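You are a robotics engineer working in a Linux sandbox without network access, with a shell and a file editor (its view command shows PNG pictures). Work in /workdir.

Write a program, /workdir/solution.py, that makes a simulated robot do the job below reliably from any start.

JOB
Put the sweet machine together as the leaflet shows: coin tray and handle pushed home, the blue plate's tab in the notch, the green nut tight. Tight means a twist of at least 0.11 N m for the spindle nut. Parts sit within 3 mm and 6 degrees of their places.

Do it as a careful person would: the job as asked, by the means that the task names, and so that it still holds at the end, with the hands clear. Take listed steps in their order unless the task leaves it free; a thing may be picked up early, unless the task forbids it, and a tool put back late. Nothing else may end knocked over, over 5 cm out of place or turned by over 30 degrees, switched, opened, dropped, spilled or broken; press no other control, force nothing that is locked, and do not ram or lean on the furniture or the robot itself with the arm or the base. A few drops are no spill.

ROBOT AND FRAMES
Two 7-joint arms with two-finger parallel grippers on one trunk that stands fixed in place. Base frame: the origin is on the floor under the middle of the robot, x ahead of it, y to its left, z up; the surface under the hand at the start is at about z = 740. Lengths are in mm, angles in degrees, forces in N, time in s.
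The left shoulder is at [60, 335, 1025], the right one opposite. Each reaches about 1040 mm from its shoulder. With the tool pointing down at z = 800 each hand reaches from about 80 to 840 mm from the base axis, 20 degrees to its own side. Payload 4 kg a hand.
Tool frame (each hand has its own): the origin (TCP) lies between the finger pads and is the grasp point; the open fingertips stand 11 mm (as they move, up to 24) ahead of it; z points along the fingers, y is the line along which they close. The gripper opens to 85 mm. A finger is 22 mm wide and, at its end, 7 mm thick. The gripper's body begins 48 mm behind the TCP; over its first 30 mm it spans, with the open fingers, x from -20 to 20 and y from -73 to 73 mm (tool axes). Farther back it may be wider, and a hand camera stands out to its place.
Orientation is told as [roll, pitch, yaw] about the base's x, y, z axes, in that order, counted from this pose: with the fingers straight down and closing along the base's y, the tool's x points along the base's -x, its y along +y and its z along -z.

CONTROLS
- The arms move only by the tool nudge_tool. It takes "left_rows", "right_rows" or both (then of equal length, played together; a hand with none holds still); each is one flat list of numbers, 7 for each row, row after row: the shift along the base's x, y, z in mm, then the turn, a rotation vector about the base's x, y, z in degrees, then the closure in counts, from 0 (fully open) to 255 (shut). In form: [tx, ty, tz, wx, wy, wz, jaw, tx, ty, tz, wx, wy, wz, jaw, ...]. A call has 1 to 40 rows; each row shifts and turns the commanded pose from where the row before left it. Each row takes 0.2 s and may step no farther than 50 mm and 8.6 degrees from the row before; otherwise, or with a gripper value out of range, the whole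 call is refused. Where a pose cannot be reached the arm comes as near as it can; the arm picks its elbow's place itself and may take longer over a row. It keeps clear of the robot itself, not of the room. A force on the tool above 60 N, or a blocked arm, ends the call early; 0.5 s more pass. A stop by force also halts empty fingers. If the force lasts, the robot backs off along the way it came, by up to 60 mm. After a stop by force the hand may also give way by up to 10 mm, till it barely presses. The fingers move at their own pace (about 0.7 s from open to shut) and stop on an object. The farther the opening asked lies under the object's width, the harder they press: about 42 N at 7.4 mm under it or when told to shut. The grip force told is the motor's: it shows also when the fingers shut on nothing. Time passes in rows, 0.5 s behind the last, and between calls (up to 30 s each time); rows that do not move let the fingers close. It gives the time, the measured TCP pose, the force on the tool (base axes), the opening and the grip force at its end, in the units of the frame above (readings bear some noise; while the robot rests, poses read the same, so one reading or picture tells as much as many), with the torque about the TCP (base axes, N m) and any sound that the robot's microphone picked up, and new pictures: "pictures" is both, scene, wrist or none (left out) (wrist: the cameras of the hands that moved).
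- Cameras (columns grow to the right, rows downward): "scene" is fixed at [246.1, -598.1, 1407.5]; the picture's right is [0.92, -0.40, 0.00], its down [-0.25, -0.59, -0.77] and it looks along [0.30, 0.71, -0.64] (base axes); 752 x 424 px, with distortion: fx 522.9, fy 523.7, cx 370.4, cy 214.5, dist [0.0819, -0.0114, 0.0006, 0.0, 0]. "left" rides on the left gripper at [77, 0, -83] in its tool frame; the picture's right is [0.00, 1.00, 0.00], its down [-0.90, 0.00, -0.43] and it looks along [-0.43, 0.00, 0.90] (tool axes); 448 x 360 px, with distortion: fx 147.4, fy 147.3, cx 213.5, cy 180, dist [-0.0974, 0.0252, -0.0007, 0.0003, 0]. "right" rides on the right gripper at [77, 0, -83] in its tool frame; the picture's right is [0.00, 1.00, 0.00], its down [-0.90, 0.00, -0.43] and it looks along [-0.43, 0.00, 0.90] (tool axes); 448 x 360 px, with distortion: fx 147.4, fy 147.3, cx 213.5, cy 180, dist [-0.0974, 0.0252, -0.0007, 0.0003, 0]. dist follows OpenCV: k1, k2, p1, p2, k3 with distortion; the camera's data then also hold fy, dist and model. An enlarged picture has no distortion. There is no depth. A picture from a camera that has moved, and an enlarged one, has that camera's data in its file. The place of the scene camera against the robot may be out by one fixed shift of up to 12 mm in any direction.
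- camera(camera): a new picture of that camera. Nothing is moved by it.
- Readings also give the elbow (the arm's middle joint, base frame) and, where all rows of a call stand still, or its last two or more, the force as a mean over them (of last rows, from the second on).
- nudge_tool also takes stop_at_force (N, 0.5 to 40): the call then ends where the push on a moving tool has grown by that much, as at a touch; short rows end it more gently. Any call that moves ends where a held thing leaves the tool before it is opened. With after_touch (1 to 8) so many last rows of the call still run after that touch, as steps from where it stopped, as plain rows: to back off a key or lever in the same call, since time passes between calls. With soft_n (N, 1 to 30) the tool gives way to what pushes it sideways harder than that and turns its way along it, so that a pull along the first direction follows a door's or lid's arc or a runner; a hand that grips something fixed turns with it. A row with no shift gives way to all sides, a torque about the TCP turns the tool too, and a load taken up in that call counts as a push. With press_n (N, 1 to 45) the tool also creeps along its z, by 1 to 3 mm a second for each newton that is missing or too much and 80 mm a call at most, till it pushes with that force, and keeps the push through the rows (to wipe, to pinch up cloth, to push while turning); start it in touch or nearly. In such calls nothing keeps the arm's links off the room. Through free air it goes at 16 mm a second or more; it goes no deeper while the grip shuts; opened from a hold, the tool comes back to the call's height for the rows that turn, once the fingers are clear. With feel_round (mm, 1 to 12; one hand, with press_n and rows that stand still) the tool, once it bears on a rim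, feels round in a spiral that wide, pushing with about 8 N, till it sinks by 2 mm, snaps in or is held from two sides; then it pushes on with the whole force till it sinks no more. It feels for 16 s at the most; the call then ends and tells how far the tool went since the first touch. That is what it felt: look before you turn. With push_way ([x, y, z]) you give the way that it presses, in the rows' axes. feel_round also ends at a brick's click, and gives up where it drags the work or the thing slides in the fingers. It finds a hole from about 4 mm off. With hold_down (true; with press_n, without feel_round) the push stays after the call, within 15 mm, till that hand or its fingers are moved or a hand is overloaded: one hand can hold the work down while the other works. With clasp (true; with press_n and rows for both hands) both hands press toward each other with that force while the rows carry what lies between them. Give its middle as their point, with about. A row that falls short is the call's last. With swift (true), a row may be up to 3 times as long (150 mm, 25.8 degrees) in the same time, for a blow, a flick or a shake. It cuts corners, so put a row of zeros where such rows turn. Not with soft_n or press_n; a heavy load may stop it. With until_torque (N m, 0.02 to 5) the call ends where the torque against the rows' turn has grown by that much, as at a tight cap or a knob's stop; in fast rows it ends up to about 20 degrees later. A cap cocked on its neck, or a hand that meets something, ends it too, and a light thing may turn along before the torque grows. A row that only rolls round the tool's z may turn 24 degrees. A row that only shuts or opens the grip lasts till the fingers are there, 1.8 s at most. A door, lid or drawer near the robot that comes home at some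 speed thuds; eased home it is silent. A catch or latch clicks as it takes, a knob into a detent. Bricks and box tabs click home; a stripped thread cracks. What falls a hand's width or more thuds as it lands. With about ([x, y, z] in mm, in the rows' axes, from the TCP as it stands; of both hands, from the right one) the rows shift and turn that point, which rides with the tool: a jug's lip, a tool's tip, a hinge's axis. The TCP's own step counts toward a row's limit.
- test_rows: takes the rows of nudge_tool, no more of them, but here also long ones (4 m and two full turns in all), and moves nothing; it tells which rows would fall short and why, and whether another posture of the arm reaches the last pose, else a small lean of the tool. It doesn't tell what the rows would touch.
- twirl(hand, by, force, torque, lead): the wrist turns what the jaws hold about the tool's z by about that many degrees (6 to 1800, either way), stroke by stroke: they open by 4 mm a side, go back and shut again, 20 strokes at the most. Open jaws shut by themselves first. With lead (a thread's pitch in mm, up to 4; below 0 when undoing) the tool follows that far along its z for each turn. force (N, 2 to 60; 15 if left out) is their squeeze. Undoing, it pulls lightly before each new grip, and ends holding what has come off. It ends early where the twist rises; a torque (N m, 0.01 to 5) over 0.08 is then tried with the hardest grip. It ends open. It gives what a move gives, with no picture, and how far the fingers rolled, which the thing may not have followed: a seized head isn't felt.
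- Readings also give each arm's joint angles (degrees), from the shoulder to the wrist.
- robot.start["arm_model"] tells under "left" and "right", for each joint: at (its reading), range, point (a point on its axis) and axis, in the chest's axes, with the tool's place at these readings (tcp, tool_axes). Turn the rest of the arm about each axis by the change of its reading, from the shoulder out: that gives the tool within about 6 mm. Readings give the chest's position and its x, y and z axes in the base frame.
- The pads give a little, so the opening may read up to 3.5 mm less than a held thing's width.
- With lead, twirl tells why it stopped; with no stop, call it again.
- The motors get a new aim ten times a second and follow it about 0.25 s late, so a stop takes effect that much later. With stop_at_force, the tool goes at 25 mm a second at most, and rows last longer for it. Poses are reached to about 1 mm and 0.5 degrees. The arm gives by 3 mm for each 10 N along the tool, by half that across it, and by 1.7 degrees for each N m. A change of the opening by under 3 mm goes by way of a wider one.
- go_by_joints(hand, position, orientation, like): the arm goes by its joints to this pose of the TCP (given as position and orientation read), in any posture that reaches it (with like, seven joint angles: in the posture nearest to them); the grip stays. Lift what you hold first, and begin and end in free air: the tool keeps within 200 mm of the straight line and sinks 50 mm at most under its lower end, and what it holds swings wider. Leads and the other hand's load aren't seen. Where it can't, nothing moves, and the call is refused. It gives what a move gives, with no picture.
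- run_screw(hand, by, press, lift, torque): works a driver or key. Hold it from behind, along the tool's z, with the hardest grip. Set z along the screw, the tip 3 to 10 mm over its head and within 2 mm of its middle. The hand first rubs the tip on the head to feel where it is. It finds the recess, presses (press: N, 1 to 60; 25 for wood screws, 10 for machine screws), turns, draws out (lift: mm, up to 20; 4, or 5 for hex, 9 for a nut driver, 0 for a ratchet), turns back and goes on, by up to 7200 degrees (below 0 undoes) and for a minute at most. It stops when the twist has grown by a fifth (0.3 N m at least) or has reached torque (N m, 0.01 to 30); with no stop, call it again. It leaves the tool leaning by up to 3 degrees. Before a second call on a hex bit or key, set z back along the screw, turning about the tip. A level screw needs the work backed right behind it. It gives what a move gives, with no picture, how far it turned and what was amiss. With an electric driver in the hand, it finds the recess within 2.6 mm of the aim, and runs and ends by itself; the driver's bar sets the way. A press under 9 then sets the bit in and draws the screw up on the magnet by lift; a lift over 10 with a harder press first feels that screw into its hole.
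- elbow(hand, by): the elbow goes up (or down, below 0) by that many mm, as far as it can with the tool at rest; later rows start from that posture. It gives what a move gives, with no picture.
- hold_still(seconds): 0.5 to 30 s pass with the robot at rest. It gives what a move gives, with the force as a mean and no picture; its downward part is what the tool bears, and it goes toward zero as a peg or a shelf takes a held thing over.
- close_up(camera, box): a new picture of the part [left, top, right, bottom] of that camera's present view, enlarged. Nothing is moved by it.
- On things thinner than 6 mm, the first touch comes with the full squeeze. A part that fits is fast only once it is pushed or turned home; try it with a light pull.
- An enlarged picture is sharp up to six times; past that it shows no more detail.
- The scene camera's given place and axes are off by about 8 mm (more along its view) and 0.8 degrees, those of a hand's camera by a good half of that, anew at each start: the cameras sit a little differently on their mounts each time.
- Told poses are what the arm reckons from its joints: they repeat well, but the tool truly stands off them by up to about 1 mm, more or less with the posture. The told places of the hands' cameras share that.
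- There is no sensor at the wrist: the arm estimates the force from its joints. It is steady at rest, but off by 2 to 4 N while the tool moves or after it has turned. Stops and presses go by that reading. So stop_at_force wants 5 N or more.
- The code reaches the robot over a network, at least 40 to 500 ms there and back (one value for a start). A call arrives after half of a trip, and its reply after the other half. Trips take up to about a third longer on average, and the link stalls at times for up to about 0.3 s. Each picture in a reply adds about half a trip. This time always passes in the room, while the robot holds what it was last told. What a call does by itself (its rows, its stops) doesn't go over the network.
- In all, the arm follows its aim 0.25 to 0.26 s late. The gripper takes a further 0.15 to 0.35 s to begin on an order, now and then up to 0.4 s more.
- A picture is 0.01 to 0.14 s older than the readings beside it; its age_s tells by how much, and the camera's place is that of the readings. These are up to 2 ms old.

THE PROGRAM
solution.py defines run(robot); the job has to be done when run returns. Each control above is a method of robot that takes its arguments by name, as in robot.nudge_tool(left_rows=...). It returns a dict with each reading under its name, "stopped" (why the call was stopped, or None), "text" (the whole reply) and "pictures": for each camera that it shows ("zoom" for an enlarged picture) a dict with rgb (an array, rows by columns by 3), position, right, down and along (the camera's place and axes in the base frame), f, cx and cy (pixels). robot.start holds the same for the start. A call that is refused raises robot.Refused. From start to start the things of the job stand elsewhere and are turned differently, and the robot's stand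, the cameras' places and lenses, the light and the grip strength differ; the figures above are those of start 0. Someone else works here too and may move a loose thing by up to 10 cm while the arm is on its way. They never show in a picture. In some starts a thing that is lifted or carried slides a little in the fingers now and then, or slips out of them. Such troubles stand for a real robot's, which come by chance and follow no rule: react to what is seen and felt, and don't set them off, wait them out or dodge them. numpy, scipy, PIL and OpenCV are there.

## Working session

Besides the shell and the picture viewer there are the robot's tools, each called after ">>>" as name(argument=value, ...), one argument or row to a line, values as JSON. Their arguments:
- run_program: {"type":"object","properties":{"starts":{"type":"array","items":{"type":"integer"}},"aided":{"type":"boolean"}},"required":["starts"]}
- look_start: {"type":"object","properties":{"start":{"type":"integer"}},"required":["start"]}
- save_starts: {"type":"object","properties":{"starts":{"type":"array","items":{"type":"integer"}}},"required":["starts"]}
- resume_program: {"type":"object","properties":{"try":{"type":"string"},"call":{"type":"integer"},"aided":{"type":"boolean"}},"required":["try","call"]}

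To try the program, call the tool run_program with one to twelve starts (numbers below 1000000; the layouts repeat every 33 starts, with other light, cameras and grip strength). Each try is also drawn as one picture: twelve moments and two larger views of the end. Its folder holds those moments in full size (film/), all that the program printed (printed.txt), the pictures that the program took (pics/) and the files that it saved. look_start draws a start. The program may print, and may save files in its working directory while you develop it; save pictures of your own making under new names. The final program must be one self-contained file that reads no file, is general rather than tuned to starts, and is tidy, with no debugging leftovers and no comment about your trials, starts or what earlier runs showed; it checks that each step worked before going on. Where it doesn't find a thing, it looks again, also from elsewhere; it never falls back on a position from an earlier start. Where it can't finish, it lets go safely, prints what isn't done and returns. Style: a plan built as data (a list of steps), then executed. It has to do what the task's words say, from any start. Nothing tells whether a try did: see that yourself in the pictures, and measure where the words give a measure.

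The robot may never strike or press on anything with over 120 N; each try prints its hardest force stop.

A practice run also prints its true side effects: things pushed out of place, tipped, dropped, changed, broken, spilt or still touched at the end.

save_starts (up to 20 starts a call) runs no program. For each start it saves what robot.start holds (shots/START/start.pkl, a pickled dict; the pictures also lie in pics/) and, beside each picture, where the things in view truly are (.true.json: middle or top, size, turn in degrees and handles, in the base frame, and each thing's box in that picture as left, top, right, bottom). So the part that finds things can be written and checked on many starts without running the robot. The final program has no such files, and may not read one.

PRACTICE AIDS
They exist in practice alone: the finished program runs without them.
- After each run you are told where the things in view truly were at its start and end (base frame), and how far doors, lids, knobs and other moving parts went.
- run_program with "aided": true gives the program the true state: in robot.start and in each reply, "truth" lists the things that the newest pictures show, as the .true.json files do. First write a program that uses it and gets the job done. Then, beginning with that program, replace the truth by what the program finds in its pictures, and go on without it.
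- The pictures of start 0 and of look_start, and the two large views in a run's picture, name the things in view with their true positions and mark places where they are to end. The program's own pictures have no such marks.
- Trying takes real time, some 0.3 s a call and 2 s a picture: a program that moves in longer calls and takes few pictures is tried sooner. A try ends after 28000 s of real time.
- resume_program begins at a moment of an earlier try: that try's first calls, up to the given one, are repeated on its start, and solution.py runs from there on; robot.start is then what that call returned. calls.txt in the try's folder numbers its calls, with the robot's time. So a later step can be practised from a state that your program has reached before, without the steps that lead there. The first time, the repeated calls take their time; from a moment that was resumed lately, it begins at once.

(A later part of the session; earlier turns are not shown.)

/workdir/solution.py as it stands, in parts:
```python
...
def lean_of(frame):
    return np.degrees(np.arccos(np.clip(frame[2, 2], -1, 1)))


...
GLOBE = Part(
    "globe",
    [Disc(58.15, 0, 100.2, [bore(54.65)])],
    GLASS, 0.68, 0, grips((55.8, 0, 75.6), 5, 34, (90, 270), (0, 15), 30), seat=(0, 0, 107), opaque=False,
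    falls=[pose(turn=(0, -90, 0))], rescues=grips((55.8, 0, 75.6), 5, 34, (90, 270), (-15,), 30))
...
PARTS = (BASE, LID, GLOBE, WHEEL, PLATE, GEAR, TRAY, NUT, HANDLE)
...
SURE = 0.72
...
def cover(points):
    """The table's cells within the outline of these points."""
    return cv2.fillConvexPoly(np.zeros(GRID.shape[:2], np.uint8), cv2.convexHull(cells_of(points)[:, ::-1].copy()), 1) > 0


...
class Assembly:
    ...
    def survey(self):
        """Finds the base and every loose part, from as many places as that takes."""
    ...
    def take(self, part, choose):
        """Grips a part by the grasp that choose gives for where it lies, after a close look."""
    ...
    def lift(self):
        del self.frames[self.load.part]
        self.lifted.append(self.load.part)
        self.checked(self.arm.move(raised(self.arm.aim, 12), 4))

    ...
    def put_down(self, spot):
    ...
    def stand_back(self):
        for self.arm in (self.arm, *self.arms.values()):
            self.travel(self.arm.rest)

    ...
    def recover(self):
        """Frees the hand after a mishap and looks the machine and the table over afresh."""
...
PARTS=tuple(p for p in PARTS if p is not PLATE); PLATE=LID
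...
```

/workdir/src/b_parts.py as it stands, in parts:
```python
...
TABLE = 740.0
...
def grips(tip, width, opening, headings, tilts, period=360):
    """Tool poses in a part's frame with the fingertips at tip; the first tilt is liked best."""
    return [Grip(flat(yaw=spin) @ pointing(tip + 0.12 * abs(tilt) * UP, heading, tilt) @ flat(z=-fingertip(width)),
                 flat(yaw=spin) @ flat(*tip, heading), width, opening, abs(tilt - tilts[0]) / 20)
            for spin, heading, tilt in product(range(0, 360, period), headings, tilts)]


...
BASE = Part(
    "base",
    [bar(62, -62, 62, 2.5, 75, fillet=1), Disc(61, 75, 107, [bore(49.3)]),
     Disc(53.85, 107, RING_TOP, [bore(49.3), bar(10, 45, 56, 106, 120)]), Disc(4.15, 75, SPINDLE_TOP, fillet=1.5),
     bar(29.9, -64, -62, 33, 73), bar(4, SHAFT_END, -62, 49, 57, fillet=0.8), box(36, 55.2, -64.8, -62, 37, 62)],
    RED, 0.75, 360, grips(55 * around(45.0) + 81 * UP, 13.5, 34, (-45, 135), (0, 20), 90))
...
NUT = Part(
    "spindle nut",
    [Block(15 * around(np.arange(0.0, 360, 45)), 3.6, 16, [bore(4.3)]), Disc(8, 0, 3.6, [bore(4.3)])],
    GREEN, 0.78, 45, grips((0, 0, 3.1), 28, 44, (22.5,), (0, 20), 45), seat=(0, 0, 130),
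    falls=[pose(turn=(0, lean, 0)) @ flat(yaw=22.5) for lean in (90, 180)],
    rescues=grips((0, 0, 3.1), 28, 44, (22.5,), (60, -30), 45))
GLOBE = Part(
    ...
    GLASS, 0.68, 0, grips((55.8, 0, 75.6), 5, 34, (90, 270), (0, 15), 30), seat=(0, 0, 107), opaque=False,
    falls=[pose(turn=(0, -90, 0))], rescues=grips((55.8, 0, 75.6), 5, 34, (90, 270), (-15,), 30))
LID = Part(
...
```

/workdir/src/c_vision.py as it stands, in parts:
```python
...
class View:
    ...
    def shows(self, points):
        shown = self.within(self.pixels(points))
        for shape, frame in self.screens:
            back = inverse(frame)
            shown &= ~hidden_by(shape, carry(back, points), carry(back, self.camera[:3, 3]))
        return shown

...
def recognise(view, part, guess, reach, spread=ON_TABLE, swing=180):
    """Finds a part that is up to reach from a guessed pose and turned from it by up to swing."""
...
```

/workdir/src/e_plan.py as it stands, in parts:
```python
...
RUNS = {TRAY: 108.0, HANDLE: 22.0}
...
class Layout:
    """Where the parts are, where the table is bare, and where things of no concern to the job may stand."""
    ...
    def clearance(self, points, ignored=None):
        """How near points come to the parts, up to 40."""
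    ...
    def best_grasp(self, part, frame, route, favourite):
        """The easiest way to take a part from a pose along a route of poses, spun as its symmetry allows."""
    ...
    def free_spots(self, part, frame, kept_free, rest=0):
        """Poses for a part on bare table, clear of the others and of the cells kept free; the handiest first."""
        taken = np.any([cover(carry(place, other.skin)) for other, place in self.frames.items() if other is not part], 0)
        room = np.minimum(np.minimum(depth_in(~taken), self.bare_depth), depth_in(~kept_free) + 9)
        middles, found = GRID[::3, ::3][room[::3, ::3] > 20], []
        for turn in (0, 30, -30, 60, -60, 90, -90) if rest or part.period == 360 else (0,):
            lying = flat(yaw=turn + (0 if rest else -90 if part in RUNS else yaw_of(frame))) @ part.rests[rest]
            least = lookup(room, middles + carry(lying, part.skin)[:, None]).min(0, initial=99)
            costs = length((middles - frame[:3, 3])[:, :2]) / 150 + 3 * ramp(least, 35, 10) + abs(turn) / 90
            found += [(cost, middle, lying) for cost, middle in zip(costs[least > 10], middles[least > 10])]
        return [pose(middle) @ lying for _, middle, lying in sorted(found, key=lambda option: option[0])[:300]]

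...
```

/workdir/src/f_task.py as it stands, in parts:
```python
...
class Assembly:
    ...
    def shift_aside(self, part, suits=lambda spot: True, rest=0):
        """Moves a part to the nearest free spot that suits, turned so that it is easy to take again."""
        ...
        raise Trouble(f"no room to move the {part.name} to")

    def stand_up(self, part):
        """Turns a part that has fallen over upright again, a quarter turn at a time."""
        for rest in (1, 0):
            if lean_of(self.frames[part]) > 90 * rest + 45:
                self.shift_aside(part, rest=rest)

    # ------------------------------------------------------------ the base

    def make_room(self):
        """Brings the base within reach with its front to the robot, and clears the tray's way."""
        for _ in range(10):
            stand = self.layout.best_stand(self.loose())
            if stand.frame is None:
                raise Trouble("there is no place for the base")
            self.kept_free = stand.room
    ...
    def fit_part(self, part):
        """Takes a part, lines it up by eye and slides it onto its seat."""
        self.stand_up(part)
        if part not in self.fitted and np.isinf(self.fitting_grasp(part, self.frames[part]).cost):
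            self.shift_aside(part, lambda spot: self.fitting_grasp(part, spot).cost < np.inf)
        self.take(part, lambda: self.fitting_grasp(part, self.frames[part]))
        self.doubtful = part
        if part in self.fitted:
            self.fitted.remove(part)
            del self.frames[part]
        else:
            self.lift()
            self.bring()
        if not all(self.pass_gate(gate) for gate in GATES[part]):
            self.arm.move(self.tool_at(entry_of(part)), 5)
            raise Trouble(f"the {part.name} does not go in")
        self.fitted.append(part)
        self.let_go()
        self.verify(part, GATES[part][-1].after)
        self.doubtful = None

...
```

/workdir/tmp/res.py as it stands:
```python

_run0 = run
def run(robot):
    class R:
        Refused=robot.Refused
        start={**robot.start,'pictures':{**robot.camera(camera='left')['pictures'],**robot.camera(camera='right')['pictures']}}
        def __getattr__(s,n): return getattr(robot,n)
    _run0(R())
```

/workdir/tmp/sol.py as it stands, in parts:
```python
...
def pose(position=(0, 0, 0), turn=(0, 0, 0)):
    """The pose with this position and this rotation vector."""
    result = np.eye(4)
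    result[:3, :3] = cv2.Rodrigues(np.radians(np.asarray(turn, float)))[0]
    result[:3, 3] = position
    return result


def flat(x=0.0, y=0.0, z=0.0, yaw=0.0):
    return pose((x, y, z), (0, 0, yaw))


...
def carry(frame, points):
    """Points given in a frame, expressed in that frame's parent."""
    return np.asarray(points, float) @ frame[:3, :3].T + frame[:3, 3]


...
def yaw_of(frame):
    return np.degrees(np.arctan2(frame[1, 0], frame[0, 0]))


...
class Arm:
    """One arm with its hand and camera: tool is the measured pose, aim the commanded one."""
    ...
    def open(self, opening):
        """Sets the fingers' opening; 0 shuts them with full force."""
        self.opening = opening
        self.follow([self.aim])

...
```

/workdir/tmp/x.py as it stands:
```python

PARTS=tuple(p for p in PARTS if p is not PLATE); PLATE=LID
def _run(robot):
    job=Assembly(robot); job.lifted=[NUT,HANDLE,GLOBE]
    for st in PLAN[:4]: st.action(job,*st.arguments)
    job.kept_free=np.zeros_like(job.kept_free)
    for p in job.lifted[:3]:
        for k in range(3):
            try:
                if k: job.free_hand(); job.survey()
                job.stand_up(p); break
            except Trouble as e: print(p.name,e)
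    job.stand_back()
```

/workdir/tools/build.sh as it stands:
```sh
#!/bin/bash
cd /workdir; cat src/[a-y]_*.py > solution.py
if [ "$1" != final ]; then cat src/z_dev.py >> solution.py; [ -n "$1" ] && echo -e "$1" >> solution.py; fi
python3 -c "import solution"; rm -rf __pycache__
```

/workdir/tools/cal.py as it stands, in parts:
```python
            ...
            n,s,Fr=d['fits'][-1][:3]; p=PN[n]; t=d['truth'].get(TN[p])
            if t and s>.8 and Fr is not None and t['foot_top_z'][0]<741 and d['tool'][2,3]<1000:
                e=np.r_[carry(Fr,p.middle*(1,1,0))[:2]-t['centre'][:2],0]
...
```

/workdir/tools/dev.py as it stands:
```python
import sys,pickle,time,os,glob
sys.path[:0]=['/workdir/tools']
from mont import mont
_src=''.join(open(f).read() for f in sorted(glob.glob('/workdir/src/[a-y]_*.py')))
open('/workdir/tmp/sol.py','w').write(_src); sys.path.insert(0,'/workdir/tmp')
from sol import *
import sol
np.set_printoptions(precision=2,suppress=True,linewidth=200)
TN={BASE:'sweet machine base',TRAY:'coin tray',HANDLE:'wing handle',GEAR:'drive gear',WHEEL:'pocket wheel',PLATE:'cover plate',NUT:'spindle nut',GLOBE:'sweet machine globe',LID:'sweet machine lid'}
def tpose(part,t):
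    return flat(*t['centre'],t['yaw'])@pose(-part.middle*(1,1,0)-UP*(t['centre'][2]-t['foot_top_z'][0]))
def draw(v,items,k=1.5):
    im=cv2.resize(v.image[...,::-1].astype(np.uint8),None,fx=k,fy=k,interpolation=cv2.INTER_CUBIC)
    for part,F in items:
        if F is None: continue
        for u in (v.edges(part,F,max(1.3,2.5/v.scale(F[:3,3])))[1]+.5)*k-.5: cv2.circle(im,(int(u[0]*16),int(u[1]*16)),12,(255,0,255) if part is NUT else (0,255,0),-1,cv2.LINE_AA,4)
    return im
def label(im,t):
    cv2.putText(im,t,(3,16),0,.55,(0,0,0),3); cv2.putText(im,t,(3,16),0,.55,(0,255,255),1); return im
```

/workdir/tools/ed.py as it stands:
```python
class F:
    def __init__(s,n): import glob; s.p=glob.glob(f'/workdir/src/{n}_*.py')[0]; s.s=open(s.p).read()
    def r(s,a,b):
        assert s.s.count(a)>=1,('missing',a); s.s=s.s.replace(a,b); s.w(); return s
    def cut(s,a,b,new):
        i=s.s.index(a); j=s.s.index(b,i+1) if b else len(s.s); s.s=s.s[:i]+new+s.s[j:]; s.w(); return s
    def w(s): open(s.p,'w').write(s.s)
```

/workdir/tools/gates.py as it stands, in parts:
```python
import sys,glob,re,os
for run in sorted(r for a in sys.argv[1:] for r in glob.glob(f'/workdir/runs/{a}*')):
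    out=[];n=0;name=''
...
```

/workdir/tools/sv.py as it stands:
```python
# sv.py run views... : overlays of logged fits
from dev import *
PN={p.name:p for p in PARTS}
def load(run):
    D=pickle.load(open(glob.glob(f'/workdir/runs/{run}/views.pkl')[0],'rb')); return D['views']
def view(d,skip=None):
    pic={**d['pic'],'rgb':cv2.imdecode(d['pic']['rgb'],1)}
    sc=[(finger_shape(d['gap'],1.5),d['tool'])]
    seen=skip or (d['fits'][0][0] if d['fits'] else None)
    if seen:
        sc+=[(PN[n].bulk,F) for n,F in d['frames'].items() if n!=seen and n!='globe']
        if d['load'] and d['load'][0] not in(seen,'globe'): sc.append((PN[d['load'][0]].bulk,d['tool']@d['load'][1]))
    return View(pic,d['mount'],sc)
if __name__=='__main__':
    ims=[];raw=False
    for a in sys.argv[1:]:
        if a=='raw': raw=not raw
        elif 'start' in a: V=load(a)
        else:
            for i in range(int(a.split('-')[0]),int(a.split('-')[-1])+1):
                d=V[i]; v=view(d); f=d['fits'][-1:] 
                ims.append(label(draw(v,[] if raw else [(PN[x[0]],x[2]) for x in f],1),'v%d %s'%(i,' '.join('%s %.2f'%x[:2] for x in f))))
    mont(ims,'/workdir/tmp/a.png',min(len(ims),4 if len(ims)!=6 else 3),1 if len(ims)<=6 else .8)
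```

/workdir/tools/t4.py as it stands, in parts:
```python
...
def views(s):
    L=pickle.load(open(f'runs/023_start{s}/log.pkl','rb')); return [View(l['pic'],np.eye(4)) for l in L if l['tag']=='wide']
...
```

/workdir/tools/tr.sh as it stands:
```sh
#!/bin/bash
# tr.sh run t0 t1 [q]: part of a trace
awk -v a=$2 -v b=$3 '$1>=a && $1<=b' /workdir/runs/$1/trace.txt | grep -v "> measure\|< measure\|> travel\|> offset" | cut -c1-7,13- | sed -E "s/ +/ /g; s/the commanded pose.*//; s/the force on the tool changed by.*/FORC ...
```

```bash
cd /workdir && awk '/MOUNT/{n++} n>=2' runs/037_start7/trace.txt | grep -E "FIT.*(nut|handle)|> (stand_up|take|put_down|survey)|TROUBLE" | cut -c20-140 | head -40
```

```text
survey
 FIT v33 spindle nut 1.25 [558.5 -115.9 740.0] y22.2 l0.0 n3 TRUE d[0.5 1.1] y-67 l180 z740
 FIT v33 spindle nut 0.50 [558.2 -129.7 753.9] h-112.9 t90.0 n3 TRUE d[0.2 -12.7] y-67 l180 z740
 FIT v33 spindle nut 1.23 [558.5 -115.8 756.0] h158.1 t0.0 n3 TRUE d[0.5 1.2] y-67 l180 z740
 FIT v34 wing handle 0.97 [488.7 -178.1 740.0] y65.3 l0.0 n3 TRUE d[-0.2 0.9] y-109 l180 z740
 FIT v34 wing handle 0.95 [477.6 -170.9 754.1] h69.7 t90.0 n3 TRUE d[-11.4 8.1] y-109 l180 z740
 FIT v34 wing handle 1.21 [507.6 -183.8 754.0] y70.6 l90.0 n3 TRUE d[18.6 -4.8] y-109 l180 z740
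stand_up spindle nut
stand_up wing handle
> take wing handle .
    FIT v49 wing handle 0.80 [489.6 -178.9 754.0] y72.0 l90.0 n3 TRUE d[0.6 0.1] y-109 l180 z740
    FIT v50 wing handle 0.85 [488.1 -179.2 754.0] y68.2 l90.0 n3 TRUE d[-0.9 -0.2] y-109 l180 z740
 TROUBLE the wing handle is not firm in the fingers
survey
 FIT v58 spindle nut 1.23 [558.6 -116.0 740.0] y-22.5 l0.0 n3 TRUE d[0.6 1.0] y-67 l180 z740
 FIT v58 spindle nut 0.48 [565.4 -122.6 753.8] y-134.1 l90.0 n3 TRUE d[7.4 -5.6] y-67 l180 z740
 FIT v58 spindle nut 1.22 [558.6 -115.9 756.0] h157.3 t0.0 n3 TRUE d[0.6 1.1] y-67 l180 z740
 FIT v59 wing handle 1.12 [489.3 -177.8 740.0] y68.6 l0.0 n3 TRUE d[0.3 1.1] y-109 l180 z740
 FIT v59 wing handle 0.98 [492.6 -176.5 754.1] y-109.1 l90.0 n3 TRUE d[3.6 2.5] y-109 l180 z740
 FIT v59 wing handle 1.15 [492.5 -178.7 754.0] h-109.3 t90.0 n3 TRUE d[3.5 0.3] y-109 l180 z740
stand_up wing handle
> take wing handle .
    FIT v64 wing handle 0.57 [505.2 -185.6 754.0] h-120.8 t90.0 n3 TRUE d[16.2 -6.6] y-109 l180 z740
    FIT v66 wing handle 0.82 [360.4 -75.1 740.0] y99.9 l0.0 n3 TRUE d[-128.6 103.9] y-109 l180 z740
    FIT v66 wing handle 0.47 [371.7 -89.7 754.2] h-90.0 t90.0 n3 TRUE d[-117.3 89.3] y-109 l180 z740
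    FIT v66 wing handle 0.65 [389.2 -81.7 754.0] h-124.7 t90.0 n3 TRUE d[-99.8 97.3] y-109 l180 z740
    FIT v67 wing handle 0.63 [347.6 -62.7 740.0] y90.6 l0.0 n3 TRUE d[-141.3 116.3] y-109 l180 z740
    FIT v69 wing handle 0.84 [338.2 -200.9 740.0] y113.8 l0.0 n3 TRUE d[-150.8 -21.9] y-109 l180 z740
    FIT v69 wing handle 1.03 [318.5 -191.8 754.1] y113.6 l90.0 n3 TRUE d[-170.5 -12.8] y-109 l180 z740
    FIT v69 wing handle 1.22 [329.4 -177.0 754.0] y114.0 l90.0 n3 TRUE d[-159.6 2.0] y-109 l180 z740
 TROUBLE cannot get at the wing handle
survey
 FIT v76 spindle nut 1.25 [558.7 -116.2 740.0] y22.4 l0.0 n3 TRUE d[0.7 0.8] y-67 l180 z740
 FIT v76 spindle nut 0.49 [558.8 -130.1 753.9] h-112.5 t90.0 n3 TRUE d[0.8 -13.1] y-67 l180 z740
 FIT v76 spindle nut 1.23 [558.8 -116.2 756.0] h157.4 t0.0 n3 TRUE d[0.8 0.8] y-67 l180 z740
 FIT v77 wing handle 1.12 [489.3 -178.0 740.0] y68.2 l0.0 n3 TRUE d[0.4 0.9] y-109 l180 z740
 FIT v77 wing handle 0.94 [477.4 -171.4 754.1] h70.5 t90.0 n3 TRUE d[-11.6 7.6] y-109 l180 z740
 FIT v77 wing handle 1.14 [507.5 -184.0 754.0] y71.0 l90.0 n3 TRUE d[18.5 -5.0] y-109 l180 z740
stand_up wing handle
> take wing handle .
```

```bash
cd /workdir/tools && python3 sv.py 037_start7 33 34 66 69 raw 33 34 034_start7 1 2 2>&1 | head
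```

```text
(no output)
```

View /workdir/tmp/a.png

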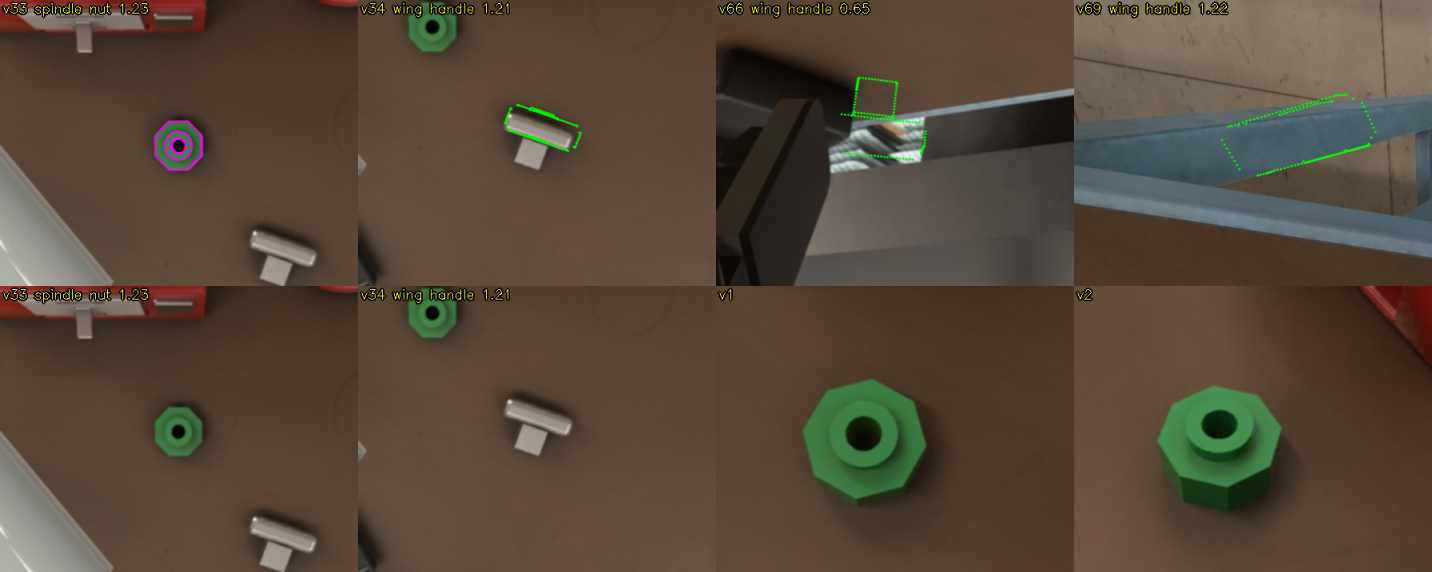

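```bash
cd /workdir/tools && cat > /tmp/e.py <<'EOF'
from ed import F
F('b').r('''    seat=(0, -79, 45), falls=[pose(turn=(side, 0, 0)) for side in (90, -90)],
    rescues=grips((0, -7, 2.5), 44, 62, (90, 270), (60, -30)))''','''    seat=(0, -79, 45))''')
EOF
PYTHONPATH=.:$PYTHONPATH python3 /tmp/e.py
cat > t10.py <<'EOF'
from sv import *
for run in sorted(r for a in sys.argv[1:] for r in glob.glob(f'/workdir/runs/{a}*')):
    V=load(os.path.basename(run)); out=os.path.basename(run)[1:].replace('_start','/')
    for i,d in enumerate(V):
        t=d['truth'].get('spindle nut')
        if d['fits'] and d['fits'][0][0]=='spindle nut' and t and t['foot_top_z'][0]<741 and not np.allclose(d['mount'],np.eye(4)):
            v=view(d)
            if not v.shows(np.array([t['centre']],float))[0]: continue
            S=[recognise(v,NUT,flat(*t['centre'][:2],TABLE)@r,15) for r in NUT.rests]
            out+=' | l%d z%d '%(t['tilt'],d['tool'][2,3]-740)+' '.join('%.2f'%s.score for s in S)
    print(out[:330])
EOF
python3 t10.py 032 033 035 037
```

```text
32/11 | l0 z328 1.07 0.45 0.77 | l0 z331 1.04 0.44 0.75 | l0 z82 1.12 0.53 0.75
32/18 | l0 z329 1.04 0.48 0.75 | l0 z81 1.09 0.45 0.68
32/19 | l0 z329 0.99 0.45 0.74 | l0 z82 1.11 0.47 0.68
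32/2 | l0 z329 1.03 0.46 0.74 | l0 z81 1.03 0.43 0.65 | l0 z82 1.08 0.42 0.70 | l0 z81 1.09 0.44 0.67
32/3 | l0 z328 1.06 0.47 0.75 | l0 z330 1.07 0.49 0.76 | l0 z329 1.09 0.47 0.78 | l0 z81 1.15 0.49 0.69
32/4 | l0 z327 1.13 0.46 0.80 | l0 z330 1.14 0.47 0.83 | l0 z83 1.17 0.51 0.79
33/0
33/10
33/14
33/7
35/33 | l0 z328 1.08 0.48 0.80 | l0 z327 1.09 0.48 0.81 | l0 z82 1.16 0.54 0.72
35/34 | l0 z329 1.08 0.43 0.85 | l0 z330 1.11 0.43 0.86 | l0 z82 1.17 0.49 0.72
35/38 | l0 z328 1.05 0.47 0.74 | l0 z80 1.12 0.50 0.70
35/39 | l0 z329 1.04 0.47 0.74 | l0 z82 1.07 0.45 0.67
35/40 | l0 z329 1.17 0.50 0.85 | l0 z82 1.15 0.47 0.72
35/41 | l0 z329 0.96 0.45 0.72 | l0 z329 1.13 0.56 0.80 | l0 z82 1.13 0.46 0.78
37/7 | l180 z328 1.25 0.51 1.23 | l180 z328 1.23 0.48 1.22 | l180 z331 1.25 0.49 1.23 | l180 z331 1.24 0.48 1.23 | l180 z331 1.24 0.49 1.22
```

```bash
cd /workdir/tools && cat > /tmp/e.py <<'EOF'
from ed import F
F('f').r('''                    if (found.score > max(SURE, to_beat / option.score)
''','''                    merit = option.score * found.score * (1.13 if lean_of(rest) > 45 else 1)
                    if (found.score > SURE and merit > to_beat
''').r("to_beat = option.score * found.score","to_beat = merit").r('''gives the merit of the best find so far."""''','''gives the merit of the best find so far.

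        From above an upturned part shows the upright outline as well, so a fallen pose wins a near tie.
        """''')
EOF
PYTHONPATH=.:$PYTHONPATH python3 /tmp/e.py; cd ..; sed -i 's/job.lifted\[:3\]/[NUT]/' tmp/x.py; tools/build.sh; cat tmp/x.py tmp/res.py >> solution.py
```

```text
(no output)
```

>>> resume_program(
  try="033_start7",
  call=437,
  aided=true,
)

```text
start 7: the program ran to its end; ended at 1016 s after 157 calls; force stops 0; side effects: sweets wheel was dropped, not set down; sweets lid was dropped, not set down; sweets globe was dropped, not set down; picture: runs/038_start7/film.png
truly, at the start (base frame, mm): sweet machine base middle [675.0, -70.0, 813.0], turned -90.0 degrees; coin tray middle [460.0, -16.0, 753.0], turned -171.0 degrees; wing handle middle [572.0, -177.0, 748.0], turned -87.0 degrees; drive gear middle [407.0, 112.0, 749.0], turned -3.0 degrees; pocket wheel middle [520.0, 109.0, 751.0], turned -95.0 degrees; cover plate middle [554.0, -274.0, 747.0], turned 75.0 degrees; sweet machine globe middle [700.0, 101.0, 790.0], turned 27.0 degrees; sweet machine lid middle [693.0, -247.0, 761.0], turned -92.0 degrees; spindle nut middle [503.0, -142.0, 748.0], turned -74.0 degrees; square post middle [590.0, 230.0, 841.0], turned -90.0 degrees; small soy sauce bottle middle [635.0, -410.0, 801.0], turned 3.0 degrees; bottle cap middle [532.0, -430.0, 749.0], turned 90.0 degrees; brass thumb nut middle [485.0, 200.0, 748.0], turned 90.0 degrees; square post middle [670.0, 230.0, 841.0], turned -90.0 degrees; brass thumb nut middle [450.0, 260.0, 748.0], turned 90.0 degrees; small fish sauce bottle middle [710.0, -410.0, 801.0], turned 10.0 degrees
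truly, at the end (base frame, mm): sweet machine base middle [675.0, -70.0, 813.0], turned -90.0 degrees; coin tray middle [399.0, -23.0, 753.0], turned -153.0 degrees; wing handle middle [489.0, -179.0, 748.0], turned -109.0 degrees; drive gear middle [394.0, 127.0, 749.0], turned 2.0 degrees; pocket wheel middle [523.0, 134.0, 751.0], turned -90.0 degrees; cover plate middle [666.0, -359.0, 745.0], turned -99.0 degrees; sweet machine globe middle [488.0, -4.0, 799.0], turned 128.0 degrees; sweet machine lid middle [696.0, -214.0, 761.0], turned -89.0 degrees; spindle nut middle [558.0, -117.0, 748.0], turned -67.0 degrees; peg hook middle [517.0, 467.0, 769.0], turned -90.0 degrees; peg hook middle [517.0, 533.0, 769.0], turned -90.0 degrees; hook bar middle [422.0, 500.0, 753.0], turned -90.0 degrees; peg hook middle [517.0, 401.0, 769.0], turned -90.0 degrees; bottle cap middle [544.0, -490.0, 749.0], turned 90.0 degrees; hook rest middle [545.0, 500.0, 754.0], turned -90.0 degrees; bottle cap middle [532.0, -430.0, 749.0], turned 90.0 degrees
spindle nut no room to move the spindle nut to
spindle nut no room to move the spindle nut to
spindle nut no room to move the spindle nut to
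t 1015.5 real 236 views 73
```

```bash
cd /workdir && tools/tr.sh 038_start7 $(grep "> stand_up" runs/038_start7/trace.txt | awk 'NR==1{print $1, $1+200}') q | cut -c1-190 | head -70
```

```text
 878.8 79 . n l 13 [20 -310 60] -> [489.3 179.4 1069.6] [0 10.9 180] e [-0.7 -0.6 -0.4] F [-1 1 -1] Tz -0.23 g 85.2 0 q [46 13 31 90 -4 69 -15] 
 878.8 81 FIT v36 pocket wheel 1.12 [522.9 133.4 740.6] y0.7 l0 n3 TRUE d[0 -0.6] y-90 l0 z740
 878.8 82 FIT v37 drive gear 1.23 [393.7 124.4 740] y-7.5 l0 n3 TRUE d[-0.1 -2.6] y2 l0 z740
 878.8 83 FIT v38 coin tray 0.00 None n0 
 878.8 83 > stand_up spindle nut
 878.8 83 > shift_aside spindle nut
 878.8 83 TROUBLE no room to move the spindle nut to
 878.8 83 > free_hand
 878.8 83 > draw_back 85
 887.8 84 . n l 1 [0 0 0] -> [489.2 179.6 1069.7] [0 10.9 180] e [-0.8 -0.4 -0.3] F [-2 1 -0] Tz -0.24 g 85.2 0 q [46 13 31 90 -4 69 -15] 
 889.8 85 . n l 7 [-10.5 0 54] -> [478.2 179.8 1123.7] [0 10.9 180] e [-1.3 -0.2 -0.3] F [-0 0 -2] Tz -0.31 g 85.2 0 q [47 11 31 82 -2 78 -17] 
 889.8 85 > survey
 893.2 87 . n l 13 [-9.5 310 -114] -> [468.3 489.8 1008.7] [-0.1 0.4 179.6] e [-1.7 -0.2 -1.3] F [-1 0 -1] Tz -0.16 g 85.2 0 q [7 22 41 91 -15 72 37] 
 896.8 89 . n r 14 [20 370 60] -> [490.5 -119 1069.3] [0.3 10.6 179.6] e [0.5 1 -0.7] F [1 0 -0] Tz 0.1 g 85.2 0 q [-0 22 -44 82 23 74 -46] 
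 896.8 91 FIT v40 base 1.05 [684.6 -69.7 740.1] y89.6 l0 n3 TRUE d[18.6 0.3] y-90 l0 z740
 896.8 91 FIT v40 base 1.07 [684.5 -69.7 740.1] y-90.4 l0 n1 TRUE d[0.5 0.4] y-90 l0 z740
 896.8 92 FIT v41 lid 1.10 [696 -213.4 740.4] y-1.1 l0 n1 TRUE d[0 0.6] y-89 l0 z740
 896.8 93 FIT v42 globe 0.21 [487.7 -3.5 740] y0 l0 n1 TRUE d[-0.3 0.5] y128 l90 z733
 896.8 93 FIT v42 globe 1.13 [448 -33.6 798.5] y-142.1 l90 n3 TRUE d[-40 -29.6] y128 l90 z733
 896.8 94 FIT v43 coin tray 0.71 [256.1 52.4 740] y179.9 l0 n3 TRUE d[-142.9 75.6] y-153 l0 z740
 896.8 95 FIT v44 coin tray 0.73 [401.9 -22.9 739.9] y-152.7 l0 n3 TRUE d[2.8 0.2] y-153 l0 z740
 896.8 96 FIT v45 spindle nut 1.25 [558.4 -116.2 740] y22.4 l0 n3 TRUE d[0.4 0.8] y-67 l180 z740
 896.8 96 FIT v45 spindle nut 0.43 [558.3 -130.1 753.8] h-112.7 t90 n3 TRUE d[0.3 -13.1] y-67 l180 z740
 896.8 96 FIT v45 spindle nut 1.23 [558.5 -116.1 756] h157.3 t0 n3 TRUE d[0.5 0.9] y-67 l180 z740
 896.8 97 FIT v46 wing handle 1.14 [489.1 -178.1 740] y68.6 l0 n3 TRUE d[0.2 0.9] y-109 l180 z740
 913 99 . n r 14 [-20 -370 -60] -> [469.9 -488.9 1008.3] [0.1 -0.1 179.9] e [-0.1 1.1 -1.7] F [1 -0 0] Tz 0.01 g 85.2 0 q [-47 24 -38 88 16 73 7] 
 916.5 101 . n l 13 [20 -310 60] -> [488.6 179.1 1069.5] [-0.2 11 179.8] e [-1.4 -0.9 -0.5] F [-1 -0 0] Tz -0.2 g 85.2 0 q [50 14 36 90 -5 68 -14] 
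 916.5 103 FIT v48 pocket wheel 1.11 [522.8 133.1 740.5] y0.7 l0 n3 TRUE d[-0.1 -0.9] y-90 l0 z740
 916.5 104 FIT v49 drive gear 1.25 [393.6 124.2 739.9] y7.4 l0 n3 TRUE d[-0.2 -2.8] y2 l0 z740
 916.5 105 FIT v50 coin tray 0.46 [252.7 355.1 740] y-179.5 l0 n3 TRUE d[-146.3 378.3] y-153 l0 z740
 916.5 105 > stand_up spindle nut
 916.5 105 > shift_aside spindle nut
 916.5 105 TROUBLE no room to move the spindle nut to
 916.5 105 > free_hand
 916.5 105 > draw_back 85
 924.9 106 . n l 1 [0 0 0] -> [488.6 179.4 1069.4] [-0.1 11 179.8] e [-1.4 -0.6 -0.6] F [-1 1 -0] Tz -0.2 g 85.2 0 q [50 14 36 90 -5 68 -14] 
 926.9 107 . n l 7 [-10.5 0 54] -> [477.7 180.1 1123.2] [-0.1 11 179.8] e [-1.8 0.1 -0.8] F [-1 -0 -0] Tz -0.17 g 85.2 0 q [50 11 35 83 -3 78 -16] 
 926.9 107 > survey
 930.2 109 . n l 13 [-9.5 310 -114] -> [468.1 490.4 1009.2] [-0.2 0 179.8] e [-1.9 0.4 -0.8] F [-1 1 1] Tz -0.16 g 85.2 0 q [8 23 43 91 -16 73 37] 
 933.8 111 . n r 14 [20 370 60] -> [490.1 -119.2 1068.8] [0.3 10.6 179.9] e [0.1 0.8 -1.2] F [1 -1 -1] Tz 0.19 g 85.2 0 q [-0 22 -44 82 23 74 -46] 
 933.8 113 FIT v52 base 1.05 [684.6 -69.7 740] y89.6 l0 n3 TRUE d[18.6 0.2] y-90 l0 z740
 933.8 113 FIT v52 base 1.06 [684.6 -69.7 740] y-90.4 l0 n1 TRUE d[0.6 0.4] y-90 l0 z740
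 933.8 114 FIT v53 lid 1.10 [696 -213.4 740.3] y-1 l0 n1 TRUE d[0 0.6] y-89 l0 z740
 933.8 115 FIT v54 globe 0.20 [488.2 -1.9 740] y-0 l0 n1 TRUE d[0.2 2.1] y128 l90 z733
 933.8 115 FIT v54 globe 1.13 [448 -33.6 798.6] y-142.1 l90 n3 TRUE d[-40 -29.6] y128 l90 z733
 933.8 116 FIT v55 coin tray 0.00 None n0 
 933.8 117 FIT v56 coin tray 0.60 [402.8 -22 740] y-149.8 l0 n3 TRUE d[3.7 1.2] y-153 l0 z740
 933.8 118 FIT v57 spindle nut 1.25 [558.4 -116.2 740] y22.5 l0 n3 TRUE d[0.4 0.8] y-67 l180 z740
 933.8 118 FIT v57 spindle nut 0.49 [552.4 -110.5 753.8] y46.3 l90 n3 TRUE d[-5.6 6.5] y-67 l180 z740
 933.8 118 FIT v57 spindle nut 1.23 [558.5 -116.1 756] h157.4 t0 n3 TRUE d[0.5 0.9] y-67 l180 z740
 933.8 119 FIT v58 wing handle 1.05 [489.4 -177.5 740] y74 l0 n3 TRUE d[0.4 1.5] y-109 l180 z740
 949.1 121 . n r 14 [-20 -370 -60] -> [470.4 -488.7 1008.4] [-0.1 -0.1 179.8] e [0.4 1.3 -1.6] F [2 -1 -1] Tz -0.07 g 85.2 0 q [-48 25 -39 88 16 73 6] 
 952.5 123 . n l 13 [20 -310 60] -> [487.9 179.5 1069.1] [-0.2 11.1 179.9] e [-2.1 -0.5 -0.9] F [-0 0 -1] Tz -0.11 g 85.2 0 q [51 14 38 90 -6 68 -14] 
 952.5 125 FIT v60 pocket wheel 1.11 [522.9 133.3 740.5] y0.7 l0 n3 TRUE d[-0 -0.7] y-90 l0 z740
 952.5 126 FIT v61 drive gear 1.23 [393.8 124.2 739.9] y-7.5 l0 n3 TRUE d[-0.1 -2.8] y2 l0 z740
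 952.5 127 FIT v62 coin tray 0.46 [252.8 340.7 740] y-179.5 l0 n3 TRUE d[-146.2 363.9] y-153 l0 z740
 961.6 129 . n l 7 [110 -30 -20] -> [598.2 149.5 1049] [-0.4 19.9 180] e [-1.8 -0.5 -1] F [-1 2 1] Tz -0.13 g 85.2 0 q [46 25 36 81 -10 59 -11] 
 961.6 131 FIT v64 coin tray 0.16 [488 341.1 740] y93 l0 n2 TRUE d[89.2 364.1] y-153 l0 z740
 970.1 133 . n l 11 [-200 180 0] -> [397.8 329.9 1049.1] [-0.2 15.2 179.7] e [-2.2 -0.1 -0.9] F [0 1 0] Tz -0.14 g 85.2 0 q [47 -9 40 115 9 58 -10] 
 970.1 135 FIT v66 coin tray 0.58 [508 422.1 740] y-0.7 l0 n3 TRUE d[109 444.9] y-153 l0 z740
 977.4 137 . n l 9 [70 160 -40] -> [468 490 1008.8] [0 0 179.8] e [-2 0 -1.2] F [-1 0 0] Tz -0.12 g 85.2 0 q [13 25 52 91 -20 74 41] 
 981 139 . n r 14 [130 360 40] -> [599.7 -129.1 1048.3] [0 19.5 179.6] e [-0.3 0.9 -1.7] F [2 -0 0] Tz 0.07 g 85.2 0 q [2 29 -37 77 31 65 -44] 
 981 141 FIT v68 coin tray 0.23 [472.6 77.7 740] y-67.7 l0 n3 TRUE d[73.4 100.7] y-153 l0 z740
 981 142 FIT v69 coin tray 0.01 [448.3 -301.9 740] y15 l0 n3 TRUE d[49.3 -279.1] y-153 l0 z740
 991.2 144 . n r 11 [-200 -160 0] -> [400.3 -288.8 1048.2] [-0.1 15 179.7] e [0.3 1.2 -1.8] F [3 0 -0] Tz -0.04 g 85.2 0 q [-30 -5 -35 112 -2 57 -5] 
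1000.1 147 . n r 12 [-30 310 -30] -> [370.1 20.8 1018.3] [0.1 9.9 179.5] e [0.1 0.8 -1.7] F [1 -1 -2] Tz -0.11 g 85.2 0 q [20 27 -51 88 31 73 -77] 
1000.1 149 FIT v72 coin tray 0.88 [400.5 -20.6 740] y-153.7 l0 n3 TRUE d[1.4 2.6] y-153 l0 z740
1000.1 149 > stand_up spindle nut
1000.1 149 > shift_aside spindle nut
1000.1 149 TROUBLE no room to move the spindle nut to
```

```bash
cd /workdir/tools && cat > t11.py <<'EOF'
from sv import *
from multiprocessing import Pool
class R: start=pickle.load(open('/workdir/shots/0/start.pkl','rb'))
def one(run):
    part=PN[sys.argv[1]]
    D=pickle.load(open(run+'/views.pkl','rb')); V=D['views']
    d=[d for d in V if d['load'] and d['load'][0]==part.name][-1]
    start=[e for e in V if part.name in e['frames'] and e['frames'][part.name][2,3]<745][-1]['frames'][part.name]
    arms=[Arm(R,s) for s in ('right','left')]; L=Layout(arms); L.bare_depth,L.strange_depth,L.strange=D['maps']
    L.frames.update({PN[n]:F for n,F in d['frames'].items()})
    rng=np.random.default_rng(1); out=os.path.basename(run); n=0
    while n<5:
        u=rng.uniform(0,.8); p=start[:3,3]*(1-u)+u*L.frames[BASE][:3,3]+rng.normal(0,30,3)
        k=1+n%(len(part.rests)-1); F=flat(*p[:2],TABLE,rng.uniform(0,360))@part.rests[k]; L.frames.pop(part,None)
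        if L.clearance(carry(F,part.skin))<1: continue
        n+=1; out+=' | %d d%d'%(k,L.clearance(carry(F,part.skin))); t0=time.time()
        for rest in range(k-1,-1,-1):
            L.frames[part]=F
            for j,spot in enumerate(L.free_spots(part,F,np.zeros_like(L.strange),rest)):
                g=L.best_grasp(part,F,[spot],None)
                if g.cost<np.inf: out+=' %.1f#%d'%(g.cost,j); F=spot@g.spin; break
            else: out+=' NO'; break
        out+=' %ds'%(time.time()-t0)
    return out
print('\n'.join(Pool(4).map(one,sorted(r for a in sys.argv[2:] for r in glob.glob(f'/workdir/runs/{a}*')))))
EOF
python3 t11.py "spindle nut" 035 032; python3 t11.py globe 035
```

```text
032_start11 | 1 d40 0.8#0 0s | 2 d40 NO 1s | 1 d30 NO 11s | 2 d40 NO 2s | 1 d35 NO 5s
032_start18 | 1 d33 1.4#0 0s | 2 d40 NO 1s | 1 d40 0.6#0 0s | 2 d27 NO 1s | 1 d25 NO 4s
032_start19 | 1 d40 NO 9s | 2 d40 NO 1s | 1 d25 NO 9s | 2 d40 NO 1s | 1 d19 NO 2s
032_start2 | 1 d29 NO 13s | 2 d40 NO 1s | 1 d24 NO 9s | 2 d40 NO 1s | 1 d24 NO 2s
032_start3 | 1 d40 0.9#0 0s | 2 d40 NO 1s | 1 d38 NO 11s | 2 d40 NO 1s | 1 d31 NO 4s
032_start4 | 1 d1 NO 12s | 2 d25 NO 2s | 1 d1 NO 9s | 2 d36 NO 1s | 1 d6 NO 1s
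035_start33 | 1 d36 NO 8s | 2 d40 NO 1s | 1 d24 NO 8s | 2 d40 NO 1s | 1 d4 NO 2s
035_start34 | 1 d13 NO 4s | 2 d15 NO 1s | 1 d40 1.4#0 0s | 2 d10 NO 1s | 1 d23 NO 3s
035_start38 | 1 d40 NO 10s | 2 d40 NO 1s | 1 d11 NO 7s | 2 d40 NO 1s | 1 d11 NO 2s
035_start39 | 1 d40 1.2#0 0s | 2 d40 NO 1s | 1 d40 1.3#0 0s | 2 d40 NO 1s | 1 d8 NO 4s
035_start40 | 1 d3 NO 6s | 2 d40 NO 0s | 1 d35 NO 4s | 2 d4 NO 0s | 1 d37 NO 1s
035_start41 | 1 d23 0.6#0 0s | 2 d40 NO 1s | 1 d40 0.8#0 0s | 2 d28 NO 0s | 1 d11 NO 1s
035_start33 | 1 d4 0.3#0 0s | 1 d40 NO 2s | 1 d14 2.2#0 0s | 1 d23 0.3#0 0s | 1 d19 NO 1s
035_start34 | 1 d40 NO 2s | 1 d7 3.1#0 0s | 1 d15 0.7#0 0s | 1 d30 NO 2s | 1 d40 1.4#0 0s
035_start38 | 1 d9 0.9#0 0s | 1 d40 NO 2s | 1 d13 2.3#0 0s | 1 d14 0.8#0 0s | 1 d9 NO 2s
035_start39 | 1 d10 4.4#0 0s | 1 d28 NO 2s | 1 d40 NO 1s | 1 d35 2.4#0 0s | 1 d27 0.9#0 0s
035_start40 | 1 d2 0.7#0 0s | 1 d40 NO 1s | 1 d6 1.8#0 0s | 1 d9 0.5#0 0s | 1 d3 NO 0s
035_start41 | 1 d10 NO 1s | 1 d25 1.0#0 0s | 1 d6 NO 4s | 1 d3 1.1#0 0s | 1 d4 NO 0s
```

```bash
cd /workdir/tools && cat > /tmp/e.py <<'EOF'
from ed import F
F('b').r('''    rescues=grips((0, 0, 3.1), 28, 44, (22.5,), (60, -30), 45))''',
'''    rescues=grips((0, 0, 3.1), 28, 44, (22.5,), (60, -30, 90, -90), 45)
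    + grips((0, 0, -8.7), 28, 44, (22.5,), (150, -120), 45))''').r('abs(tilt - tilts[0]) / 20)','min(abs(tilt - tilts[0]) / 20, 1))')
F('e').r('''        for turn in (0, 30, -30, 60, -60, 90, -90) if rest or part.period == 360 else (0,):
            lying = flat(yaw=turn + (0 if rest else -90 if part in RUNS else yaw_of(frame))) @ part.rests[rest]
''','''        handiest = 180 if rest else -90 if part in RUNS else yaw_of(frame)
        for turn in (0, 30, -30, 60, -60, 90, -90) if rest or part.period == 360 else (0,):
            lying = flat(yaw=handiest + turn) @ part.rests[rest]
''')
F('b').r('falls=[pose(turn=(0, -90, 0))]','falls=[pose(turn=(0, 90, 0))]')
F('f').cut('    def stand_up','    # ------------------------------------------------------------ the base','''    def stand_up(self, part):
        """Stands a fallen part up by a quarter turn; if need be, it is first laid on its side so that this can be done."""
        def suits(frame):
            upright = flat(*carry(frame, part.middle)[:2], TABLE) @ part.rests[0]
            return self.layout.best_grasp(part, frame, [upright], self.arm).cost < np.inf

        if not suits(self.frames[part]):
            self.shift_aside(part, suits, rest=1)
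        self.shift_aside(part)

''').r('''        self.stand_up(part)
''','''        if lean_of(self.frames[part]) > 45:
            self.stand_up(part)
''')
EOF
PYTHONPATH=.:$PYTHONPATH python3 /tmp/e.py
python3 - <<'EOF'
s=open('t11.py').read()
a=s.index('        for rest in range(k-1'); b=s.index("        out+=' %ds'")
s=s[:a]+'''        def suits(frame): return L.best_grasp(part,frame,[flat(*carry(frame, part.middle)[:2], TABLE) @ part.rests[0]],None).cost<np.inf
        for rest in (0,) if suits(F) else (1,0):
            L.frames[part]=F
            for j,spot in enumerate(L.free_spots(part,F,np.zeros_like(L.strange),rest)):
                g=L.best_grasp(part,F,[spot],None)
                if g.cost<np.inf and (not rest or suits(spot)): out+=' %.1f#%d'%(g.cost,j); F=spot@g.spin; break
            else: out+=' NO'; break
'''+s[b:]
open('t11.py','w').write(s)
EOF
python3 t11.py "spindle nut" 035 032
```

```text
032_start11 | 1 d40 0.8#0 0s | 2 d40 2.6#0 1.1#0 0s | 1 d30 5.4#7 1.3#0 0s | 2 d40 2.4#0 1.1#0 0s | 1 d35 3.6#3 1.3#0 0s
032_start18 | 1 d33 1.4#0 0s | 2 d40 3.1#39 1.2#0 3s | 1 d40 0.6#0 0s | 2 d27 3.0#110 1.1#0 12s | 1 d25 4.7#102 1.1#0 8s
032_start19 | 1 d40 3.6#0 1.4#0 0s | 2 d40 2.1#0 1.2#0 0s | 1 d25 2.9#33 1.5#0 2s | 2 d40 1.9#0 1.3#0 0s | 1 d19 3.7#75 1.3#0 5s
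032_start2 | 1 d29 5.8#1 1.6#0 0s | 2 d40 2.4#65 0.9#0 5s | 1 d24 2.9#175 0.9#0 13s | 2 d40 2.3#88 1.3#0 6s | 1 d24 NO 20s
032_start3 | 1 d40 0.9#0 0s | 2 d40 1.5#0 1.1#0 0s | 1 d38 2.3#0 1.3#0 0s | 2 d40 1.6#0 1.1#0 0s | 1 d31 5.0#34 1.3#0 2s
032_start4 | 1 d1 NO 22s | 2 d25 3.6#39 1.4#0 2s | 1 d1 NO 19s | 2 d36 3.5#59 1.4#0 2s | 1 d6 NO 8s
035_start33 | 1 d36 4.8#0 1.3#0 0s | 2 d40 3.1#0 1.2#0 0s | 1 d24 6.3#2 1.3#0 0s | 2 d40 2.6#0 1.2#0 0s | 1 d4 6.4#218 1.3#0 14s
035_start34 | 1 d13 4.7#155 1.0#0 12s | 2 d15 2.6#47 1.3#0 5s | 1 d40 1.4#0 0s | 2 d10 2.6#75 1.3#0 7s | 1 d23 5.4#4 1.3#0 0s
035_start38 | 1 d40 3.3#0 1.2#0 0s | 2 d40 4.0#4 1.0#0 0s | 1 d11 6.6#13 1.2#0 1s | 2 d40 2.2#1 1.2#0 0s | 1 d11 4.4#64 1.2#0 5s
035_start39 | 1 d40 1.2#0 0s | 2 d40 3.9#12 2.1#0 1s | 1 d40 1.3#0 0s | 2 d40 3.3#27 2.4#0 2s | 1 d8 4.5#86 2.4#0 7s
035_start40 | 1 d3 NO 13s | 2 d40 3.6#75 1.3#0 3s | 1 d35 12.0#255 3.9#0 7s | 2 d4 5.6#26 1.3#0 1s | 1 d37 NO 5s
035_start41 | 1 d23 0.6#0 0s | 2 d40 3.4#37 1.2#0 2s | 1 d40 0.8#0 0s | 2 d28 3.3#16 1.4#0 1s | 1 d11 5.3#138 0.7#0 6s
```

```bash
cd /workdir/tools && cat > state.py <<'EOF'
# state.py RUN "part name": code that restores the job as it was before that part was taken; the call number goes to stderr
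from sv import *
import re
run,name=sys.argv[1:3]; V=load(run)
l=[l for l in open(f'/workdir/runs/{run}/trace.txt') if '> fit_part '+name in l][0]; t=float(l.split()[0]); print('call',l.split()[2],'t',t,file=sys.stderr)
d=[d for d in V if d['t']>t+.1][0]; first=[e for e in V if len(e['frames'])==9][0]
order=['coin tray','wing handle','drive gear','pocket wheel','cover plate','spindle nut','globe','lid']
L=lambda D:{k:np.round(v,6).tolist() for k,v in D.items()}
print(f'''
def _restore(robot):
    job=Assembly(robot); PN={{p.name:p for p in PARTS}}
    job.frames.update({{PN[k]:np.array(v) for k,v in {L(d['frames'])}.items()}})
    job.layout.work_area=cover(np.vstack([carry(np.array(v),PN[k].skin) for k,v in {L(first['frames'])}.items()]+[a.shoulder for a in job.arms.values()]))
    for k,v in {L({e['side']:e['mount'] for e in V})}.items(): job.arms[k].mount=np.array(v)
    job.calibrated=list(job.arms.values()); job.fitted=[PN[k] for k in {order[:order.index(name)]}]
    job.kept_free=np.zeros_like(job.kept_free); job.survey()
    return job
''')
EOF
python3 state.py 035_start38 "spindle nut" > ../tmp/st.py; cd ..; grep -n "" runs/035_start38/calls.txt | awk 'NR>=285 && NR<=292' | cut -c1-100
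cat > tmp/x.py <<'EOF'
def _try(job,f,*a):
    for k in range(4):
        try:
            if k: job.recover()
            return f(*a)
        except Trouble as e: print(e)
def _lay(job,p,R):
    g=p.grips; p.grips=p.rescues
    F=job.frames[p]; spot=flat(480,-100,TABLE)@R
    job.take(p,lambda: job.layout.best_grasp(p,job.frames[p],[spot],job.arm)); job.lift(); job.put_down(spot@job.load.grasp.spin); p.grips=g
def _run(robot):
    job=_restore(robot)
    _lay(job,NUT,flat(yaw=20)@NUT.rests[1]); job.recover()
    _try(job,job.stand_up,NUT)
    _lay(job,NUT,flat(yaw=170)@NUT.rests[1]); _lay(job,NUT,flat(yaw=10)@NUT.rests[2]); job.recover()
    _try(job,job.fit_part,NUT)
    _lay(job,GLOBE,flat(yaw=120)@GLOBE.rests[1]); job.recover()
    _try(job,job.fit_part,GLOBE)
    job.stand_back()
EOF
tools/build.sh; cat tmp/st.py tmp/x.py tmp/res.py >> solution.py
```

```text
285:285 489.4 s nudge_tool
286:286 493.5 s nudge_tool
287:287 494.8 s nudge_tool
288:288 499.3 s nudge_tool
289:289 501.0 s nudge_tool
290:290 502.7 s nudge_tool
291:291 504.4 s nudge_tool
292:292 505.7 s nudge_toolcall 237 t 393.1
```

```bash
cd /workdir; grep -E " (39[0-9])\.[0-9] s" runs/035_start38/calls.txt
```

```text
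234 391.1 s nudge_tool
235 393.1 s nudge_tool
236 393.3 s close_up
237 394.6 s close_up
238 395.1 s test_rows
```

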